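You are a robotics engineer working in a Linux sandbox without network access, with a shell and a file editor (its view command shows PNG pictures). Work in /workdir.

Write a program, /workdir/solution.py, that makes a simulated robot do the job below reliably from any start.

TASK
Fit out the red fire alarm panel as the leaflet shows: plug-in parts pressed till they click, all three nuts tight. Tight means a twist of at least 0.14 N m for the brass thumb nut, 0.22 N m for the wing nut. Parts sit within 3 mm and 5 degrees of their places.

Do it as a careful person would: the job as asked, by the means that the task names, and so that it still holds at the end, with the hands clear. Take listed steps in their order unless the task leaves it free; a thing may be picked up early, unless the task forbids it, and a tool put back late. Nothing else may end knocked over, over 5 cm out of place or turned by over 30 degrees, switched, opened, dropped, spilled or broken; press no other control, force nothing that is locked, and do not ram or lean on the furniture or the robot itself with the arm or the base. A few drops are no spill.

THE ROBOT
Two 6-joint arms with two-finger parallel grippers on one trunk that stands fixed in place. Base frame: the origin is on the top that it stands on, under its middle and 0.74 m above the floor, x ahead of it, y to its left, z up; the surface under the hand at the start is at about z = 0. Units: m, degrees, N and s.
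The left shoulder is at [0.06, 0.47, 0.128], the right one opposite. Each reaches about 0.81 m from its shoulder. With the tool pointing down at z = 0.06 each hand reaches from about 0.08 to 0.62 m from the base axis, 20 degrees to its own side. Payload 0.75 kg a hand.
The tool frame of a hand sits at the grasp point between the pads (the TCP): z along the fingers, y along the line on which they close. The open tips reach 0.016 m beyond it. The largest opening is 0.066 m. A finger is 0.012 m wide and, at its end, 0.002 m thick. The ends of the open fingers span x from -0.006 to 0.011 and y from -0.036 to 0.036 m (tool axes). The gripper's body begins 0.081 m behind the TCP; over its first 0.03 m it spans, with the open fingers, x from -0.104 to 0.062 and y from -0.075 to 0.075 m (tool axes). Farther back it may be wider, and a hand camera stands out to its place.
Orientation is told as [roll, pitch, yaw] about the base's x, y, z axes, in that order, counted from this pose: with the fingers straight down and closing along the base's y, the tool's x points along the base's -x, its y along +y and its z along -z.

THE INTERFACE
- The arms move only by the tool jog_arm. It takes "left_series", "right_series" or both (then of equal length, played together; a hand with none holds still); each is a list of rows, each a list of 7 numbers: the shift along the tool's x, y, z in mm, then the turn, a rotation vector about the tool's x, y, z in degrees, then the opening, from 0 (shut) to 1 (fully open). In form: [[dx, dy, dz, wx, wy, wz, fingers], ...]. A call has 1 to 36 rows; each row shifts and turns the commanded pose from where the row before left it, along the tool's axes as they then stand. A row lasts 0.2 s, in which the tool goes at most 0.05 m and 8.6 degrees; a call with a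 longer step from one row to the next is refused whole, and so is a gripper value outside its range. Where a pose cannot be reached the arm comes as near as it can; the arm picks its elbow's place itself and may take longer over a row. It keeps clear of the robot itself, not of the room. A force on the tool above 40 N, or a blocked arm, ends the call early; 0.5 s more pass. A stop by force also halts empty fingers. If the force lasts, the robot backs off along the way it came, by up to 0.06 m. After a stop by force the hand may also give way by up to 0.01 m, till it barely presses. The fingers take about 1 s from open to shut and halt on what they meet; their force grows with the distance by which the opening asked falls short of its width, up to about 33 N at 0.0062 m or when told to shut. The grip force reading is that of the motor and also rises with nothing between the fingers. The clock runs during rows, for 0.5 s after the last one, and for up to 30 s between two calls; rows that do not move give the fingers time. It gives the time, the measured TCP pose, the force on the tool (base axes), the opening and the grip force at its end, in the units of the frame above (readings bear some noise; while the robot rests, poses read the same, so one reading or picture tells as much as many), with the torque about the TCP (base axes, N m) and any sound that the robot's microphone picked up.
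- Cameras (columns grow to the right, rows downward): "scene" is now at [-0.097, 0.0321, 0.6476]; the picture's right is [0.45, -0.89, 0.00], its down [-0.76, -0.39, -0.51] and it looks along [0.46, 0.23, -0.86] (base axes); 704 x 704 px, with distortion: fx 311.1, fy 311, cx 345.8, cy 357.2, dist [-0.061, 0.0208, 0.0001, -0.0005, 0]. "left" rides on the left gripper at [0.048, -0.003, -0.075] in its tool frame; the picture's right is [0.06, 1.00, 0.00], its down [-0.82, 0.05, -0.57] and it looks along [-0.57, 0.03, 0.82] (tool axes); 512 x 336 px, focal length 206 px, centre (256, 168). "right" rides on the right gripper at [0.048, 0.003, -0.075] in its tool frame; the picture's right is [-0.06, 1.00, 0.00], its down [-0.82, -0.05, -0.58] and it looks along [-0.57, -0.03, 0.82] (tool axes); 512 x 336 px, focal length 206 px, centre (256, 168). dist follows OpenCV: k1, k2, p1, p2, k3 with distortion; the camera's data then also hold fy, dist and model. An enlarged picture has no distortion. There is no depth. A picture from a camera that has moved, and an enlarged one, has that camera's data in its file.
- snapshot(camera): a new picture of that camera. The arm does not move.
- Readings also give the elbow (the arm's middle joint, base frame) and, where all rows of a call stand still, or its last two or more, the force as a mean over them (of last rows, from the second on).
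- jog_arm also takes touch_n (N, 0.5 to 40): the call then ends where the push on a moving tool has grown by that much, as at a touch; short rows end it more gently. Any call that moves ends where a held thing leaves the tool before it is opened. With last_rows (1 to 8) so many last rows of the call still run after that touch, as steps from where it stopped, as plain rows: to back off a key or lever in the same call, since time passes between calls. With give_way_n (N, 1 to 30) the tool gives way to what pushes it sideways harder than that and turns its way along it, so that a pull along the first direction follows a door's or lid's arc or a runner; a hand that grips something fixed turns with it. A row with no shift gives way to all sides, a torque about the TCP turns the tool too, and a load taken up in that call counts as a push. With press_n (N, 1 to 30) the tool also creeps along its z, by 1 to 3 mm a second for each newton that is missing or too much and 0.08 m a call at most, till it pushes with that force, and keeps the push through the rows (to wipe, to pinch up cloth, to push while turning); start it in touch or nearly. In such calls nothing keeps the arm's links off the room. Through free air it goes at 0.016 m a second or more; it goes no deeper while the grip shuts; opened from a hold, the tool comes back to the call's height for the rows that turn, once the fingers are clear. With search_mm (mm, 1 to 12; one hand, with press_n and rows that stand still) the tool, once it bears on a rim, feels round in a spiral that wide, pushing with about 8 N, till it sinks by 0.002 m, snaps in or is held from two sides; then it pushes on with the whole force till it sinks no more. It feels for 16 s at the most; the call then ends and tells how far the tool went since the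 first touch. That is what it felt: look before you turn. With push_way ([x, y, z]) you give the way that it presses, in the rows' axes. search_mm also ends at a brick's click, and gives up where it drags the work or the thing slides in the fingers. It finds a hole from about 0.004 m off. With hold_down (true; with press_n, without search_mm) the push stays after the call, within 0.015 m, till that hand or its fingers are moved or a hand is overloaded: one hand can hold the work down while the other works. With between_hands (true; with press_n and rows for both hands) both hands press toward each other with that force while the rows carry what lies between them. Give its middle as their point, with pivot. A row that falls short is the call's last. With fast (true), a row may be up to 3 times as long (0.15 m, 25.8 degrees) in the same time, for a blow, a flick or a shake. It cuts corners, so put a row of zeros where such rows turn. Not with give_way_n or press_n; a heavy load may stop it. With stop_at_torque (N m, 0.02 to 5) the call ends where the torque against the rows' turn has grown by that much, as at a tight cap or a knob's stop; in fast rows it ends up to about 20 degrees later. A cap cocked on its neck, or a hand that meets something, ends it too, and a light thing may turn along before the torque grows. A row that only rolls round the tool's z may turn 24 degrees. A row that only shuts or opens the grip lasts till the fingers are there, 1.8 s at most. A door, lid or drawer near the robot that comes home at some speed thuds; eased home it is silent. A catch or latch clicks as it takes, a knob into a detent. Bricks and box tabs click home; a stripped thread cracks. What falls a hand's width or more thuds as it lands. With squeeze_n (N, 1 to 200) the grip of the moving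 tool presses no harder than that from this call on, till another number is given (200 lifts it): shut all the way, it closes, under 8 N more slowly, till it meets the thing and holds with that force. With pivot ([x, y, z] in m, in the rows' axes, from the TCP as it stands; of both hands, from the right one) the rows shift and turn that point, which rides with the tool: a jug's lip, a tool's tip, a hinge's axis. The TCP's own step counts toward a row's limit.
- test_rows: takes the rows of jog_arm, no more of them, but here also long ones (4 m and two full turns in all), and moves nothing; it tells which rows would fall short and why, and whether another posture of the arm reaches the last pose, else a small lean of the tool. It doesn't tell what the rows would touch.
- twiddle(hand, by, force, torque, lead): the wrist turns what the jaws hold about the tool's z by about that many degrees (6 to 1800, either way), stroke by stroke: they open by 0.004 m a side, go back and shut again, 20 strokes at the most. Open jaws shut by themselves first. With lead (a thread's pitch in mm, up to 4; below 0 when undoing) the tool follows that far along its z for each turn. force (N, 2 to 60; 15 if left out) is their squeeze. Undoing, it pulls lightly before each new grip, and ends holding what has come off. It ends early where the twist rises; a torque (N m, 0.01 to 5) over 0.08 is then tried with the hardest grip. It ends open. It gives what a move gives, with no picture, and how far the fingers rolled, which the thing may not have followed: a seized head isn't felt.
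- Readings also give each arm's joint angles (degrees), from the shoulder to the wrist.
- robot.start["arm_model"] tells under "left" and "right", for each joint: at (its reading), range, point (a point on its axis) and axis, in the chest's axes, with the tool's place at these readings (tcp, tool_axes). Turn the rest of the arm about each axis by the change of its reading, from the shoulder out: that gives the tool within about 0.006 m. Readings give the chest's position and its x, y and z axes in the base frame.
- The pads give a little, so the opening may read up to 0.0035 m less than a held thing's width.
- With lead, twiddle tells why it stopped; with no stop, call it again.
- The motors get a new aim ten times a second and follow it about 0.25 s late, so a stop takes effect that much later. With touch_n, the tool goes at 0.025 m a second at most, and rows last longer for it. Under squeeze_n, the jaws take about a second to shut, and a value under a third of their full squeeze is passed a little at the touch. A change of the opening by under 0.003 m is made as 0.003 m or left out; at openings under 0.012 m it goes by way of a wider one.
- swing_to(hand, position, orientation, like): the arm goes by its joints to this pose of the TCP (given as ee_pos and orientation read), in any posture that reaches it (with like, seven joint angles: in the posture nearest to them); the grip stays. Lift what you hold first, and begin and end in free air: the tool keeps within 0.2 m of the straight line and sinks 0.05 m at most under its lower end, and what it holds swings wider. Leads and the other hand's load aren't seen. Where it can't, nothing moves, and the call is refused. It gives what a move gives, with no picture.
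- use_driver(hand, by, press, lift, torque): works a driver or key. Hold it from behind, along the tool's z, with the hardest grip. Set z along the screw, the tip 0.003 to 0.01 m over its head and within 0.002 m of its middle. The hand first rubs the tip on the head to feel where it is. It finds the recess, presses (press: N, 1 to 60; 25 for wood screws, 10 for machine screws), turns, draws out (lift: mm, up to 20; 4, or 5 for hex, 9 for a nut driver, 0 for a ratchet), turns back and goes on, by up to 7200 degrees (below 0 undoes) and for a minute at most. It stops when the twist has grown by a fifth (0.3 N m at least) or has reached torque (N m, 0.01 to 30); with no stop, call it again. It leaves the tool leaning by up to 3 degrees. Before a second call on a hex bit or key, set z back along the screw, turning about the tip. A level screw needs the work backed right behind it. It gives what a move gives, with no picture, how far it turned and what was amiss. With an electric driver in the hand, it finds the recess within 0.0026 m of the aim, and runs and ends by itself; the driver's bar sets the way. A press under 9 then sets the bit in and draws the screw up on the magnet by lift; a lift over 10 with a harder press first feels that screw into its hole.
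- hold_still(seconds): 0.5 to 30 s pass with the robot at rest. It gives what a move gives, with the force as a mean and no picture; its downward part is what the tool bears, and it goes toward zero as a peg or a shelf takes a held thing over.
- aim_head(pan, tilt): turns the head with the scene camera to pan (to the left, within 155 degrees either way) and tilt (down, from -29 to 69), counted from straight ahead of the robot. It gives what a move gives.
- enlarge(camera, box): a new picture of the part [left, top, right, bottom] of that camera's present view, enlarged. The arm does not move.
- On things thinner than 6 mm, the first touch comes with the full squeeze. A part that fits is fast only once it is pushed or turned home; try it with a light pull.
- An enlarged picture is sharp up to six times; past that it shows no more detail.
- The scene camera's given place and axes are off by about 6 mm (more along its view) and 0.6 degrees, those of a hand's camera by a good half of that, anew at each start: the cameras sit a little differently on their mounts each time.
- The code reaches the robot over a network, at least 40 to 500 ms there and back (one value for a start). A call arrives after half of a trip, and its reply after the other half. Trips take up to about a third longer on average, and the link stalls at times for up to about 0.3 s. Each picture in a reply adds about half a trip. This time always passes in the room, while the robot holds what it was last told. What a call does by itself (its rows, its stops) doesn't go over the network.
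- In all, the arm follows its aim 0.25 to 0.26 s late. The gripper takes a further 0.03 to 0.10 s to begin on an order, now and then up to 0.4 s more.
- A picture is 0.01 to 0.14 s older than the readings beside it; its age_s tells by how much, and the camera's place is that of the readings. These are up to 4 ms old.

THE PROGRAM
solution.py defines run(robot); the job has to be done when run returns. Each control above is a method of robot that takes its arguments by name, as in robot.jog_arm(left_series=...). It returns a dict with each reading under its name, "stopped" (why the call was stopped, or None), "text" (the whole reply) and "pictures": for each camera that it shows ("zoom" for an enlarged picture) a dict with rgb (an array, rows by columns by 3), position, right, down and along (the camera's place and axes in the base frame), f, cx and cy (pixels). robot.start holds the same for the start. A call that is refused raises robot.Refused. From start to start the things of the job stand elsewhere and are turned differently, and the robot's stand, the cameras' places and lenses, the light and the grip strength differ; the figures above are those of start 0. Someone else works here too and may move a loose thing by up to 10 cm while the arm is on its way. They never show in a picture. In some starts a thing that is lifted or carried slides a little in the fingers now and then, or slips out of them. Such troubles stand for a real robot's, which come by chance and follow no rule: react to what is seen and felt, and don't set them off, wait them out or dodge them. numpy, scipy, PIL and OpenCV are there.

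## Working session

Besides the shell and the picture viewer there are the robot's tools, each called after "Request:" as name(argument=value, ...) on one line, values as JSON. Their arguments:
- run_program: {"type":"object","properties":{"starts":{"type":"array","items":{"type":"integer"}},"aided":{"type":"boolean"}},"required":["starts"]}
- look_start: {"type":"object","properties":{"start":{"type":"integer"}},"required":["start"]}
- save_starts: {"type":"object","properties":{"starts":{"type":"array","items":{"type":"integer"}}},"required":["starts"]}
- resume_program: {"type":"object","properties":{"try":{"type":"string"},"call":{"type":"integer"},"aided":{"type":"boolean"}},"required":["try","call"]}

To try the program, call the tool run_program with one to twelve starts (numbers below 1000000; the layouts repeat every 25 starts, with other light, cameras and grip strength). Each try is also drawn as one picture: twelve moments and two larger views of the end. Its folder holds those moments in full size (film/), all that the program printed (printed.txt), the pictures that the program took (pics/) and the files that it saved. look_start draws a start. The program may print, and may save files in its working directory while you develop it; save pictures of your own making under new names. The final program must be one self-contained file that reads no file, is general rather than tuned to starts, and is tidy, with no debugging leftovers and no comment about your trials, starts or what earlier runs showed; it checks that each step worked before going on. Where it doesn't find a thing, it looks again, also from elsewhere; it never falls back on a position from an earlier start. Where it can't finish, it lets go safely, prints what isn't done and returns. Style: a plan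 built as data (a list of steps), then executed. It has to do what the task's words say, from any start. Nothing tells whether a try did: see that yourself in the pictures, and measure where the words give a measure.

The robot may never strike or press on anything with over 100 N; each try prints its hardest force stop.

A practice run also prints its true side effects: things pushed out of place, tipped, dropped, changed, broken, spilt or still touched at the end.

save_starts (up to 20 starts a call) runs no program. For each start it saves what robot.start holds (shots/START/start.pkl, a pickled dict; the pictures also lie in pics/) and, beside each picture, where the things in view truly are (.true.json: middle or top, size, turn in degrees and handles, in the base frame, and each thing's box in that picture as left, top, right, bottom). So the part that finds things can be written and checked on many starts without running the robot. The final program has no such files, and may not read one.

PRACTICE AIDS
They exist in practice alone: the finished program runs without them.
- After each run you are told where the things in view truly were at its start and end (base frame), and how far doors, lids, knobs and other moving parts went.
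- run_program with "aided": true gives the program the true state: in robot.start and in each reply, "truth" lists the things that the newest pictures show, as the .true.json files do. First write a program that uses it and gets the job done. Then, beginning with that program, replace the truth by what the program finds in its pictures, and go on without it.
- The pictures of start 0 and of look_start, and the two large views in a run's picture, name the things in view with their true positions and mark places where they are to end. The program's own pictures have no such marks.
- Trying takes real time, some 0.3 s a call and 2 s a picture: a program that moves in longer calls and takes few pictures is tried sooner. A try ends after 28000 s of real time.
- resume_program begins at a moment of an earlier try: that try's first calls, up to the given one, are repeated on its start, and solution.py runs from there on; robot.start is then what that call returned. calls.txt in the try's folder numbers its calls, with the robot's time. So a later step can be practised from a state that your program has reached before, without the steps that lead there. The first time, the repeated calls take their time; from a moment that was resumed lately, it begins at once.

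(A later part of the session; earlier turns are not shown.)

```bash
cd /workdir && wc -l src/*.py && ls dev tmp | head -120
```

```text
   109 src/a_geometry.py
   102 src/b_solids.py
   228 src/c_models.py
   339 src/d_vision.py
    46 src/e_kinematics.py
   282 src/f_arm.py
   141 src/g_calibration.py
    64 src/h_clearance.py
   246 src/i_survey.py
   379 src/j_planning.py
   625 src/k_job.py
    37 src/l_plan.py
  2598 total
dev:
base.py
crop.py
e1.py
e10.py
e11.py
e12.py
e13.py
e14.py
e2.py
e3.py
e4.py
e5.py
e6.py
e7.py
e8.py
e9.py
ed.py
extra.pkl
fit0.py
helpers.py
lib.py
maps.py
models0.py
models1.py
models2.py
mont.py
replay.py
show.py
t1.py
t2.py
t_lag.py
t_marks.py
t_plan.py
t_survey.py
tags.py
trace.py
x17.py
x18.py
x19.py

tmp:
a.jpg
a.png
a1.py
b.jpg
boardG.pkl
cardref.pkl
cards.pkl
cards.py
case.pkl
case2.pkl
case3.pkl
case4.pkl
dye.py
dye2.py
dye3.py
dye4.py
e1.py
e2.py
e3.py
ed1.py
ed10.py
ed2.py
ed3.py
ed4.py
ed5.py
ed6.py
ed7.py
ed8.py
ed9.py
fing.py
found0.pkl
found1.pkl
found10.pkl
found11.pkl
found2.pkl
found3.pkl
found4.pkl
found5.pkl
found6.pkl
found7.pkl
found8.pkl
found9.pkl
head0.npy
head1.npy
head10.npy
head11.npy
head2.npy
head3.npy
head4.npy
head5.npy
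head6.npy
head7.npy
head8.npy
head9.npy
headerr0.npy
headerr1.npy
headerr10.npy
headerr11.npy
headerr2.npy
headerr3.npy
headerr4.npy
headerr5.npy
headerr6.npy
headerr7.npy
headerr8.npy
headerr9.npy
i_survey_ring.py
lag.pkl
lag_011_start1_left.pkl
lag_011_start1_right.pkl
lag_011_start3_left.pkl
lag_011_start3_right.pkl
map0.jpg
map1.jpg
map10.jpg
map11.jpg
map2.jpg
map3.jpg
```

```bash
cd /workdir && cat src/k_job.py
```

```text
# ---------------------------------------------------------------------------
# The job: skills for one part at a time, and what to do when one of them fails.
# ---------------------------------------------------------------------------

SCENERY = (CASE, NEIGHBOUR, LEAFLET, BOARD, MAT, REST)
SEARCH_ORDER = (*SCENERY, STRAP, BATTERY, BATTERY, SUPPLY, DISPLAY, BLUE_PLUG, CARD, CARD, ORANGE_PLUG, YELLOW_PLUG, FUSE, FUSE,
                THUMB_NUT, THUMB_NUT, WHITE_PLUG, BUZZER, RELAY, RELAY, WING_NUT)
LOOKOUTS = tuple(np.array([x, y, 0]) for x in (0.38, 0.25, 0.51, 0.12, 0.62) for y in (0, -0.38, 0.38))
MOST_MOVES, MOST_MISHAPS, MOST_STROKES = 60, 15, 30
TIGHT_MARGINS = ((2, 0.17), (7, 0.1))    # so many readings in a row are to be so much over the twist that is asked
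FLIPS = (np.eye(4), turn(z=math.pi), turn(y=math.pi), turn(x=math.pi))


class Job:
    def __init__(self, robot):
        self.robot, self.head = robot, Head(robot)
        self.arms = [Arm(robot, side) for side in ("left", "right")]
        self.things = [Thing(kind) for kind in SEARCH_ORDER]
        self.case, self.shunned, self.stale = self.of_kind(CASE)[0], [], False
        self.case.fitted = True

    def of_kind(self, kind):
        return [thing for thing in self.things if thing.kind is kind]

    def others(self, thing):
        return [other for other in self.things if other is not thing]

    def held_by(self, arm):
        return next((thing for thing in self.things if thing.holder is arm), None)

    def around(self, thing, point=None):
        return bodies_near(self.others(thing), thing.middle if point is None else point)

    def nearest_arm(self, point):
        return min(self.arms, key=lambda arm: norm(arm.shoulder[:3, 3] - point))

    def seat(self, step):
        return self.of_kind(step.base)[0].T @ shift(*np.multiply(step.place, MM))

    def sits(self, T, step):
        """Whether a part in this pose is in its seat, though it may not be home yet."""
        off = inverse(self.seat(step)) @ T
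        square = step.twist or (off @ step.kind.likenesses)[:, 0, 0].max() > math.cos(6 * DEG)
        return square and norm(off[:2, 3]) < 3 * MM and off[2, 3] < step.entered * MM and lean(T) < (6 if step.twist or step.clicks else 3.5) * DEG

    def move_panel(self, step):
        for thing in self.things:
            thing.T = step @ thing.T if thing.fitted else thing.T

    # Moving ------------------------------------------------------------------

    def travel(self, arm, goal, jaws=None):
        """Takes a hand to a pose; out of a tight place and into one it goes slowly and straight."""
        load, fixed = self.held_by(arm), obstacles(self.things)
        if np.isnan(joint_angles(arm.shoulder, goal)).any():
            raise Trouble(f"out of the {arm.side} arm's reach")
        own = carried_blocks(arm, jaws or arm.opening, load)
        if rise := headroom(arm, arm.tool, own, fixed):
            arm.slide(shift(z=rise) @ arm.tool, stride=0.015)
        arm.jaws, above = jaws or arm.jaws, shift(z=(rise := headroom(arm, goal, own, fixed))) @ goal
        arm.go(travel_path(arm, q := joint_angles(arm.shoulder, above), own, fixed))
        arm.swing(q)
        if rise:
            arm.settle(above, 1.2 * MM)
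            arm.slide(goal, stride=0.015)

    def park(self, arm):
        goal = pose((0.24, math.copysign(0.5, arm.shoulder[1, 3]), 0.3), TOOL_DOWN)
        if not arm.is_at(goal, 0.02):
            self.travel(arm, goal)

    def use(self, arm):
        """Clears the other arm away."""
        self.park(self.arms[1 - self.arms.index(arm)])
        return arm

    # Looking -----------------------------------------------------------------

    def survey(self, kinds=SEARCH_ORDER):
        """Checks from the head where the loose things are, and looks for those that are not there."""
        for arm in self.arms:
            self.park(arm)
        survey, self.stale = Survey(self.head.survey(), self.things), False
        if not self.case.examined:
            self.find_panel(survey)
        loose = [t for t in self.things if t.kind in kinds and not t.holder and not t.fitted]
        for thing in placed(loose):
            survey.confirm(thing)
        for anywhere in (False, True):
            for thing in loose:
                if thing.T is None:
                    survey.find(thing, survey.GOOD if anywhere or thing.kind in SCENERY else survey.SURE, anywhere)
        return survey

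    def find_panel(self, survey):
        """Finds the case; if it has been shifted, so has all that is in it."""
        found = Thing(CASE)
        Survey(survey.views, []).find(found, survey.GOOD)
        if self.case.T is None:
            self.case.T = found.T
        elif found.T is not None and found.T[:3, 0] @ self.case.T[:3, 0] > 0.7:
            self.move_panel(upright(found.T, self.case.T[2, 3]) @ inverse(upright(self.case.T)))
        self.case.examined = self.case.T is not None

    def seek(self, thing):
        """Looks for a thing with a hand's camera where it was last seen, then from the head, then all over the bench."""
        if thing.last_seen is not None:
            self.look_round(thing, thing.last_seen[:3, 3] * (1, 1, 0))
        if thing.T is None:
            self.survey()
        for spot in LOOKOUTS:
            if thing.T is None:
                self.look_round(thing, spot)
        if thing.T is None:
            raise Trouble(f"no {thing.kind.name} is in sight")

    def look_round(self, thing, spot):
        arm = self.nearest_arm(spot)
        if (goal := overlook(arm, spot, self.things)) is not None:
            self.travel(self.use(arm), goal, FULL_OPENING)
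            survey = Survey([arm.look(spot + y * goal[:3, 1], 0.09) for y in (0, -0.14, 0.14)], self.things)
            survey.find(thing, survey.FAIR, True)

    def find_case(self):
        """Starts the calibration with the case as the head sees it."""
        views = self.survey(SCENERY[:3]).views
        if self.case.T is None:
            raise Trouble("the panel case is not in sight")
        calibration = Calibration([*self.arms, self.head], upright(self.case.T, 0))
        for view in sorted(views, key=lambda v: norm(v.pixels(self.case.middle) - v.centre)):
            if view.inside(view.pixels(apply(calibration.case, CASE.shape.points))).mean() > 0.3:
                calibration.sight_case(self.head, view, CASE.shape)
        return calibration

    def prepare(self):
        """Finds the case, calibrates the cameras and the arms on it, and then finds everything else."""
        calibration = self.find_case()
        for arm in self.arms:
            self.calibrate(self.use(arm), calibration)
        self.case.T = calibration.case
        for thing in self.others(self.case):
            thing.T = None
        self.survey()
        return True

    def calibrate(self, arm, calibration):
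        rng, tools = np.random.default_rng(0), []
        for yaw, pitch, roll, x, y, away in rng.uniform((-180, -35, -40, -50, -30, 220), (180, 45, 40, 50, 30, 400), (3000, 6)):
            R = turn(z=yaw * DEG) @ turn(y=pitch * DEG) @ turn(x=roll * DEG) @ pose(axes=TOOL_DOWN)
            target = apply(calibration.case, np.array([x, y, 20]) * MM)
            tools.append(pose(target) @ R @ pose(-arm.mount[:3, 3] - away * MM * np.array([-0.28, 0, 0.96])))
        tools = np.array(tools)
        tools = tools[posture_cost(joint_angles(arm.shoulder, tools)) < 1]
        hands = blocks(tools, hand_boxes(0, 66))
        low, high = (hands[..., :3] - extents(hands)).min(1), (hands[..., :3] + extents(hands)).max(1)
        tools = tools[(low[:, 2] > 0.125) & (low[:, 0] > 0.08) & (high[:, 0] < 0.5)][:150]
        unseen = blocks(np.eye(4), spans([span(400, 0, 700, 2000, 0, 90)]))
        arm.jaws = FULL_OPENING
        for q in calibration.best_postures(arm, list(joint_angles(arm.shoulder, tools)), 7):
            arm.go(travel_path(arm, q, carried_blocks(arm, arm.jaws, None), np.vstack([obstacles(self.things), unseen])))
            calibration.sight_case(arm, arm.look(), CASE.shape)
        views, openings = [], []
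        for jaws in (0.05, 0.03, 0.012):
            arm.grip(jaws)
            views.append(arm.look(apply(arm.tool, (0, 0, 5 * MM)), 0.026))
            openings.append(arm.opening)
        calibration.sight_fingers(arm, views, openings)
        arm.jaws = FULL_OPENING

    def sight(self, arm, thing, earlier=(), reach=8 * MM):
        """Fits a lying thing in a new picture from a hand and in earlier ones; gives the new picture."""
        kind, others, ground = thing.kind, self.around(thing), ground_at(self.others(thing), thing.middle)
        view = arm.look(thing.middle, norm(kind.size) / 2 + reach + 8 * MM)
        views, spreads = [*earlier, view], (7, 3.5, 1.8, 1.0)
        tips = 3 * DEG if kind is BOARD or kind.size.max() < 0.07 else DEG
        stiffness = doubt((5 * MM, 5 * MM, 2 * MM), (tips, tips, 10 * DEG))

        def settle(shape, T):
            return refine(views, shape, T, stiffness, others, spreads)

        def best(shape, poses, keep):
            starts = [T for _, T in search(view, shape, poses, reach, others, 0.6 * MM, keep)]
            return max((settle(shape, T) for T in starts), key=lambda f: f.score, default=Fit(thing.T))

        def put_down(T):
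            middle = apply(T, kind.middle)
            height = apply(kind.resting(T, 0, 0, ground), kind.middle)[2]
            return kind.resting(T, *view.on_level(view.pixels(middle), height)[:2], ground)

        if apply(thing.T, kind.corners)[:, 2].min() < -MM:
            thing.T = put_down(thing.T)
        fit = settle(thing.shape, thing.T)
        if fit.score < 0.6 or not earlier:
            turns = (0,) if kind.turns > 2 and lean(thing.T) < 0.5 else (0, -6, 6)
            poses = [nudged(thing.T, np.r_[0, 0, 0, 0, 0, a * DEG], thing.middle) for a in turns]
            fit = max(fit, best(thing.shape, poses, 2), key=lambda f: f.score - 0.03 * (f is not fit))
        if fit.score < (0.4 if thing.examined else 0.55) and kind not in SUPPORTS:
            poses = [kind.resting(turn(z=a * DEG) @ rest, *thing.middle[:2], ground) for rest in kind.rests
                     for a in range(0, 180 if kind.marked else 360, 12)]
            anew = best(kind.shape, poses, 6)
            if anew.score < 0.55:
                anew = fit_leaning(view, kind.shape, anew, functools.partial(settle, kind.shape), others, 0.6 * MM)
            if anew.score > fit.score + 0.08:
                fit, thing.votes, thing.examined = anew, None, False
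        flat = put_down(levelled(fit.T))
        if norm(difference(flat, fit.T) * (0, 0, 25, 1, 1, 0)) < 9 * DEG:
            flat = refine(views, thing.shape, flat, doubt((5 * MM, 5 * MM, 0.2 * MM), (0.2 * DEG, 0.2 * DEG, 10 * DEG)), others, spreads)
            fit = max(fit, flat, key=lambda f: f.score + 0.05 * (f is flat))
        if fit.score < 0.38:
            thing.doubt()
            self.stale |= thing.T is None
            raise Trouble(f"the {kind.name} is not where it was")
        thing.T = fit.T
        return view

    def tell_way_up(self, thing, view, T):
        """Adds what a view shows of a block's marks to what earlier ones did; gives the turn that its pose then needs."""
        if not thing.kind.marked or (thing.kind is BATTERY and abs(T[2, 1]) < 0.7):
            return FLIPS[0]
        middle, others = pose(thing.kind.middle), self.around(thing, apply(T, thing.kind.middle))
        flips = [middle @ flip @ inverse(middle) for flip in FLIPS]
        votes = np.array([mark_evidence(view, thing.kind.close, T @ flip, others) for flip in flips])
        best = votes.argmax() if thing.votes is None else ((votes := votes + thing.votes) + (0.03, 0, 0, 0)).argmax()
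        thing.votes = votes[np.arange(4) ^ best]
        return flips[best] if best else FLIPS[0]

    def examine(self, arm, thing, near):
        """Looks at a thing aslant, for its exact place, its way up and the places of its neighbours."""
        self.travel(arm, viewpoint(arm, thing, self.others(thing), near), FULL_OPENING)
        wide, surroundings = arm.look(), thing.blocks[None] + np.r_[0, 0, 0, [0.04] * 3, [0] * 9]
        for other in placed(self.others(thing)):
            if not other.fitted and clearance(surroundings, other.blocks)[0] < 0:
                stiffness = doubt((4 * MM, 4 * MM, 0.5 * MM), (0.5 * DEG, 0.5 * DEG, 2 * DEG))
                for _, T in search(wide, other.shape, [other.T], 9 * MM, self.around(other), keep=1):
                    fit = refine([wide], other.shape, T, stiffness, self.around(other), guess=other.T)
                    other.T = fit.T if fit.score > 0.45 and fit.count > 25 else other.T
        view = self.sight(arm, thing, reach=0.014)
        thing.T, thing.examined = thing.T @ self.tell_way_up(thing, view, thing.T), True

    def sight_held(self, arm, thing, view):
        """Fits the held thing, which may have slid along the pads."""
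        tool, slid = arm.tool, difference(thing.grasp, thing.gripped) * (1, 0, 1, 0, 1, 0)
        guess, others = tool @ nudged(thing.gripped, slid), self.around(thing, tool[:3, 3])
        stiffness = doubt((2 * MM, 0.6 * MM, 2 * MM), (2 * DEG, 4 * DEG, 1.5 * DEG), tool)
        fit = refine([view], thing.shape, tool @ thing.grasp, stiffness, others, (5, 2.5, 1.3, 0.9), guess)
        if fit.score < 0.55:
            pads = tool @ pose((PAD_MIDDLE, 0, TIP - 2 * MM))
            poses = [pads @ turn(y=a * DEG) @ shift(z=z * MM) @ inverse(pads) @ guess for a in (0, -8, 8, -18, 18, -30, 30) for z in (0, -4, 4)]
            for _, T in search(view, thing.shape, poses, 5 * MM, others, 0.5 * MM, 5, level=False):
                along_pads = tool @ nudged(thing.gripped, difference(inverse(tool) @ T, thing.gripped) * (1, 0, 1, 0, 1, 0))
                other = refine([view], thing.shape, T, stiffness, others, (4, 2, 1.3, 0.9), along_pads)
                other.score -= 0.1
                fit = max(fit, other, key=lambda f: f.score)
        if fit.score > 0.3:
            thing.grasp = inverse(tool) @ fit.T

    def look_at_held(self, arm, thing, beyond=0.0):
        if not arm.holds(thing.width):
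            raise Trouble(f"the {thing.kind.name} is not in the fingers")
        middle = apply(shift(z=-beyond / 2) @ arm.tool @ thing.grasp, thing.kind.middle)
        view = arm.look(middle, norm(thing.kind.size) / 2 + beyond / 2 + 0.01)
        if not thing.askew:
            self.sight_held(arm, thing, view)
        return view

    def sight_panel(self, views, step):
        """Fits the case or the board in close views, and then the sharp edges inside the case if they matter."""
        stiffness, spreads = doubt((1.5 * MM, 1.5 * MM, 0.5 * MM), (0.15 * DEG, 0.15 * DEG, 0.5 * DEG)), (5, 2.5, 1.3, 0.9)

        def fit_of(base, shape, reach=0):
            others = [t.body for t in self.others(base) if t.fitted and t is not self.case]
            starts = [T for _, T in search(views[-1], shape, [base.T], reach, others, keep=2)] if reach else [base.T]
< truncated lines 275-314 >
...ing.T = upright(fit.T)

    # Handling ----------------------------------------------------------------

    def pick(self, thing, route):
        """Takes a thing up, unless it turns out to lie otherwise than planned."""
        arm, planned = route.arm, thing.T

        def goal(rise=0.0):
            return raised(thing.T @ inverse(route.grasp), rise)

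        def has_changed():
            change = difference(thing.T @ pose(thing.kind.middle), planned @ pose(thing.kind.middle))
            turned = change[3:] * (1, 1, thing.kind.turns < 3 or lean(planned) > 0.5)
            return not thing.examined or norm(change[:3]) > 6 * MM or norm(turned) > 7 * DEG

        self.travel(arm, goal(HOVER), opening_for(route.width) * MM)
        views = [self.sight(arm, thing)]
        if has_changed():
            return
        tips = apply(goal(), [(x * MM, y * arm.jaws / 2, TIP) for x in (-1, 10) for y in (-1, 1)])[:, 2].min()
        bottom, top = np.percentile(apply(thing.T, thing.kind.corners)[:, 2] - tips, (0, 100))
        above = min(top + 3 * MM, HOVER - 5 * MM)
        arm.slide(goal(above + 3 * MM))
        self.sight(arm, thing, views)
        if has_changed():
            return
        self.shunned.append((arm, goal()))
        self.reach_round(arm, thing, goal(), above)
        if bottom > -1.6 * MM and thing.kind in (CARD, WING_NUT):
            arm.touch_down(2 * MM)
            arm.relax()
        self.close_on(arm, thing, route.width, 30 if route.askew else 5)
        miss = difference(inverse(arm.tool) @ thing.T, route.grasp) * (1, route.askew, 1, 0, 1, 0)
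        thing.holder, thing.gripped, thing.grasp, thing.failures = arm, route.grasp, nudged(route.grasp, miss), 0
        thing.askew, thing.width = route.askew, round(arm.opening / MM) + 2 if route.askew else route.width
        arm.slide(shift(z=HOVER) @ arm.tool, stride=0.015, learn=False)
        self.look_at_held(arm, thing)
        self.shunned.pop()

    def reach_round(self, arm, thing, goal, above):
        """Lowers the open fingers round a thing."""
        arm.clicked = False
        arm.lower(goal, above, 1.1 * MM, stride=7 * MM)
        miss = difference(goal, arm.tool)[:3]
        if miss[2] < -2.5 * MM or (np.abs(miss @ goal[:3, :3]) > np.array([4, 3.5, 5]) * MM).any():
            raise Trouble(f"the fingers did not get round the {thing.kind.name}")

    def close_on(self, arm, thing, width, leeway=5):
        jaws = arm.jaws
        arm.grip(0)
        if not arm.holds(width, leeway):
            arm.grip(jaws)
            thing.examined = False
            raise Trouble(f"the fingers missed the {thing.kind.name}")

    def let_go(self, arm, thing, T):
        arm.relax()
        arm.grip(opening_for(thing.width) * MM)
        thing.T, thing.holder = T, None
        arm.slide(raised(arm.tool, HOVER), stride=0.015, learn=False)

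    def set_down(self, thing, station):
        arm = thing.holder
        self.travel(arm, shift(z=0.03) @ station @ inverse(thing.grasp))
        self.look_at_held(arm, thing)
        goal = station @ inverse(thing.grasp)
        arm.slide(shift(z=8 * MM) @ goal)
        arm.lower(shift(z=-1.8 * MM) @ goal, 5 * MM, 2 * MM, stride=3.5 * MM)
        if thing.askew or thing.failures or thing.kind is WING_NUT:
            thing.examined, thing.votes = False, None
        if station[2, 2] > 0.5:
            station = thing.kind.resting(levelled(station), *station[:2, 3], ground_at(self.things, station[:3, 3]))
        self.let_go(arm, thing, shift(*(arm.tool @ thing.grasp)[:2, 3] - station[:2, 3]) @ station)

    def height(self, thing, step):
        """How far the held part still is over its seat."""
        return (thing.holder.tool @ thing.grasp)[2, 3] - self.seat(step)[2, 3]

    def enter(self, thing, step, turned):
        """Guides a held part into the mouth of its seat, and lowers it till it meets something."""
        arm, mouth = thing.holder, step.depth * MM

        def goal(height):
            return shift(z=height) @ self.seat(step) @ turned @ inverse(thing.grasp)

        def bottom():
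            return (arm.tool @ thing.grasp)[:3, 3]

        def look(beyond):
            view = self.look_at_held(arm, thing, beyond)
            if beyond > 0.02 and (flip := self.tell_way_up(thing, view, arm.tool @ thing.grasp)) is not FLIPS[0]:
                thing.grasp, thing.gripped, thing.T = thing.grasp @ flip, thing.gripped @ flip, thing.T @ flip
                raise Trouble(f"the {thing.kind.name} is held the wrong way round")
            view.screens.append((thing.shape, arm.tool @ thing.grasp))
            return view

        def is_in():
            return arm.clicked or self.height(thing, step) < step.entered * MM

        self.travel(arm, goal(mouth + 0.022))
        views = [look(0.03)]
        self.sight_panel(views, step)
        arm.slide(goal(mouth + 7 * MM))
        for _ in range(3):
            views[1:] = [look(0.015)]
            self.sight_panel(views, step)
            if arm.is_at(goal(self.height(thing, step)), 1.8 * MM, bottom()):
                break
            arm.settle(goal(mouth + 7 * MM), MM, bottom(), tries=2)
        arm.lower(goal(mouth - 2 * MM), 3.5 * MM, 0.45 * MM, bottom)
        arm.touch_down(self.height(thing, step) + 0.5 * MM)
        if not is_in():
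            arm.feel_round()
            arm.touch_down(self.height(thing, step) + 0.5 * MM)
        if not arm.clicked:
            self.look_at_held(arm, thing)
        if not is_in():
            raise Trouble(f"the {thing.kind.name} did not enter its seat")

    def insert(self, thing, step, turned):
        arm = thing.holder
        arm.clicked, thing.failures = False, thing.failures + 1
        try:
            self.enter(thing, step, turned)
            if step.clicks:
                arm.press_home()
        except Trouble:
            if not (step.clicks and arm.clicked):
                raise
        height = self.height(thing, step) if step.twist else 2 * MM * (step.clicks and not arm.clicked)
        thing.fitted, thing.failures = True, 0
        self.let_go(arm, thing, shift(z=height) @ self.seat(step) @ turned)
        if not step.twist and not step.clicks:
            self.sight_seated(arm, thing, step)
        thing.secured = arm.clicked if step.clicks else not step.twist

    def secure(self, thing, step):
        """Tightens a nut, presses a plug-in part home, or looks whether another part sits well."""
        if step.twist:
            self.tighten(thing, step)
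        elif step.clicks:
            self.push_home(thing, step)
        else:
            arm = self.use(self.nearest_arm(thing.middle))
            self.travel(arm, viewpoint(arm, thing, self.others(thing), arm.joints), FULL_OPENING)
            self.sight_seated(arm, thing, step)
        thing.secured = True

    def push_home(self, thing, step):
        """Presses with the fingertips on a part that stands in its socket; one that will not click is taken out again."""
        thing.failures += 1
        if thing.failures > 2:
            thing.fitted, thing.examined = False, False
            raise Trouble(f"the {thing.kind.name} is stuck in its socket")
        arm, tool = fingertip_on(self.arms, self.others(thing), thing)
        self.travel(self.use(arm), shift(z=0.02) @ thing.T @ tool, 0.04)
        self.sight_seated(arm, thing, step)
        arm.grip(0)
        arm.clicked = False
        arm.slide(shift(z=8 * MM) @ thing.T @ tool)
        arm.lower(thing.T @ tool, 4 * MM, 0.7 * MM, lambda: apply(arm.tool, (PAD_MIDDLE, 0, TIP)))
        with contextlib.suppress(Trouble):
            arm.touch_down(6 * MM)
            arm.press_home()
        arm.relax()
        arm.slide(shift(z=HOVER) @ arm.tool, stride=0.015, learn=False)
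        if not arm.clicked:
            raise Trouble(f"the {thing.kind.name} did not click")
        thing.T = pose(self.seat(step)[:3, 3], thing.T)

    def tighten(self, nut, step):
        """Runs a nut down its stud by rolls of the wrist, till the twist is well over what is asked."""
        wrench = Wrench(self.arms, self.others(nut), nut)
        arm, jaws, was_tight = self.use(wrench.arm), opening_for(wrench.sweep) * MM, False
        self.travel(arm, shift(z=0.025) @ wrench.start(), jaws)
        for _ in range(MOST_STROKES):
            self.sight_seated(arm, nut, step)
            goal = wrench.start()
            arm.roll(joint_angles(arm.shoulder, goal)[5] - arm.joints[5])
            if arm.tool[2, 3] - goal[2, 3] < 0.01:
                arm.settle(goal, 0.9 * MM, tries=3)
            self.reach_round(arm, nut, goal, 0.012)
            self.close_on(arm, nut, wrench.width)
            first, near_seat = arm.joints[5], was_tight or nut.T[2, 3] - self.seat(step)[2, 3] < 1.8 * MM
            arm.press(8 if near_seat else 3)
            was_tight = self.wind(arm, wrench, 5 * DEG if near_seat else 15 * DEG, step.twist)
            turned = arm.joints[5] - first
            nut.T, nut.wound = nut.T @ turn(z=-turned) @ shift(z=-0.9 * MM * turned / 2 / math.pi), True
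            arm.relax()
            arm.grip(jaws)
            if was_tight and near_seat:
                return arm.slide(shift(z=HOVER) @ arm.tool, stride=0.015, learn=False)
        raise Trouble(f"the {nut.kind.name} does not get tight")

    def wind(self, arm, wrench, stride, twist):
        """Rolls on to the end of a stroke; tells whether the nut got tight on the way."""
        while wrench.last - arm.joints[5] > 4 * DEG:
            if not arm.roll(min(wrench.last - arm.joints[5], MOST_ROWS * stride), stride, stop_at_torque=0.12):
                twists = []
                while len(twists) < 6 or (len(twists) < 30 and np.mean(twists[-3:]) > 0.15 and arm.joints[5] < wrench.last + 4 * DEG):
                    if not arm.holds(wrench.width):
                        raise Trouble(f"the fingers slipped off the {wrench.nut.kind.name}")
                    arm.roll(1.5 * DEG)
                    twists.append(arm.twist)
                    if any(sum(twists[-count:]) / count > twist + margin for count, margin in TIGHT_MARGINS):
                        return True
        return False

    def recover(self):
        """Lifts the hands clear after a mishap, and takes note of what they no longer hold."""
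        for arm in self.arms:
            thing = self.held_by(arm)
            with contextlib.suppress(Trouble):
                if thing:
                    arm.grip(0)
                    if not arm.holds(thing.width):
                        self.note_fall(arm, thing)
                elif arm.jaws == 0:
                    arm.grip(min(arm.opening + SPARE_OPENING * MM, FULL_OPENING))
                if arm.tool[2, 3] < 0.15:
                    arm.relax()
                    arm.follow(arm.line(shift(z=0.03) @ arm.tool, stride=0.01), learn=False)

    def note_fall(self, arm, thing):
        """A thing that has left the fingers counts as last seen beneath them."""
        T = arm.tool @ thing.grasp
        middle = apply(T, thing.kind.middle)
        thing.last_seen = thing.kind.resting(levelled(T), *middle[:2], ground_at(self.others(thing), middle))
        thing.holder, thing.T, thing.misses = None, None, []
        arm.grip(opening_for(thing.width) * MM)

    # One step of the plan ----------------------------------------------------

    def route(self, step):
        """The best route for a part that will do for a step, or else for one that is in its way."""
        def plan(thing, seat=None, things=self.things, askew=False):
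            return Route(self.arms, things, thing, seat, step.tilt_cost, self.shunned, askew)

        seat = self.seat(step)
        if held := next((t for t in self.things if t.holder), None):
            route = plan(held, seat) if held.kind is step.kind and held.failures < 3 else None
            return route if route and route.works else plan(held)
        parts = [t for t in self.of_kind(step.kind) if not t.fitted]
        for part in parts:
            if part.T is None:
                self.seek(part)
        route = min((plan(t, seat) for t in parts), key=lambda r: (r.cost - 3 * r.thing.examined, r.thing.examined))
        if route.works or not route.thing.examined:
            return route
        for thing in parts:
            if (route := plan(thing, seat, askew=True)).works:
                return route
            for other in sorted(placed(self.others(thing)), key=lambda t: norm(t.middle - thing.middle))[:5]:
                if other.kind.grips and not other.fitted and plan(thing, seat, self.others(other), True).works:
                    if (route := plan(other, askew=True)).works:
                        return route
        for thing in parts:
            thing.examined, self.stale = False, True
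            thing.doubt()
        raise Trouble(f"no way to handle the {step.kind.name}")

    def advance(self, step):
        """Does the next piece of a step; tells whether the step is then done."""
        for thing in self.of_kind(step.kind):
            if thing.fitted and not thing.secured:
                self.secure(thing, step)
                return True
        if self.stale:
            self.survey()
        route = self.route(step)
        thing = route.thing
        if not thing.examined:
            arm = route.arm if route.works else self.nearest_arm(thing.middle)
            self.examine(self.use(arm), thing, joint_angles(arm.shoulder, thing.T @ inverse(route.grasp)) if route.works else arm.joints)
            thing.fitted = thing.kind is step.kind and thing.failures < 3 and self.sits(thing.T, step)
        elif not route.works:
            raise Trouble(f"no place for the {thing.kind.name}")
        elif not thing.holder:
            self.use(route.arm)
            self.pick(thing, route)
        elif route.station is not None:
            self.set_down(thing, route.next_pose())
        else:
            self.insert(thing, step, inverse(self.seat(step)) @ route.next_pose())
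        return thing.secured

    def persist(self, work):
        """Calls on a piece of work till it tells that it is done, recovering from what goes wrong; tells whether it got done."""
        mishaps = 0
        for _ in range(MOST_MOVES):
            try:
                if work():
                    return True
            except (Trouble, self.robot.Refused) as trouble:
                print(f"Mishap: {trouble}.")
                self.recover()
                if (mishaps := mishaps + 1) == MOST_MISHAPS:
                    break
        return False

    def withdraw(self):
        """Sets down what the hands still hold, and takes them clear of the work."""
        for thing in self.things:
            if thing.holder:
                route = Route(self.arms, self.things, thing)
                self.set_down(thing, route.next_pose() if route.works else thing.T)
        for arm in self.arms:
            self.park(arm)
        return True
```

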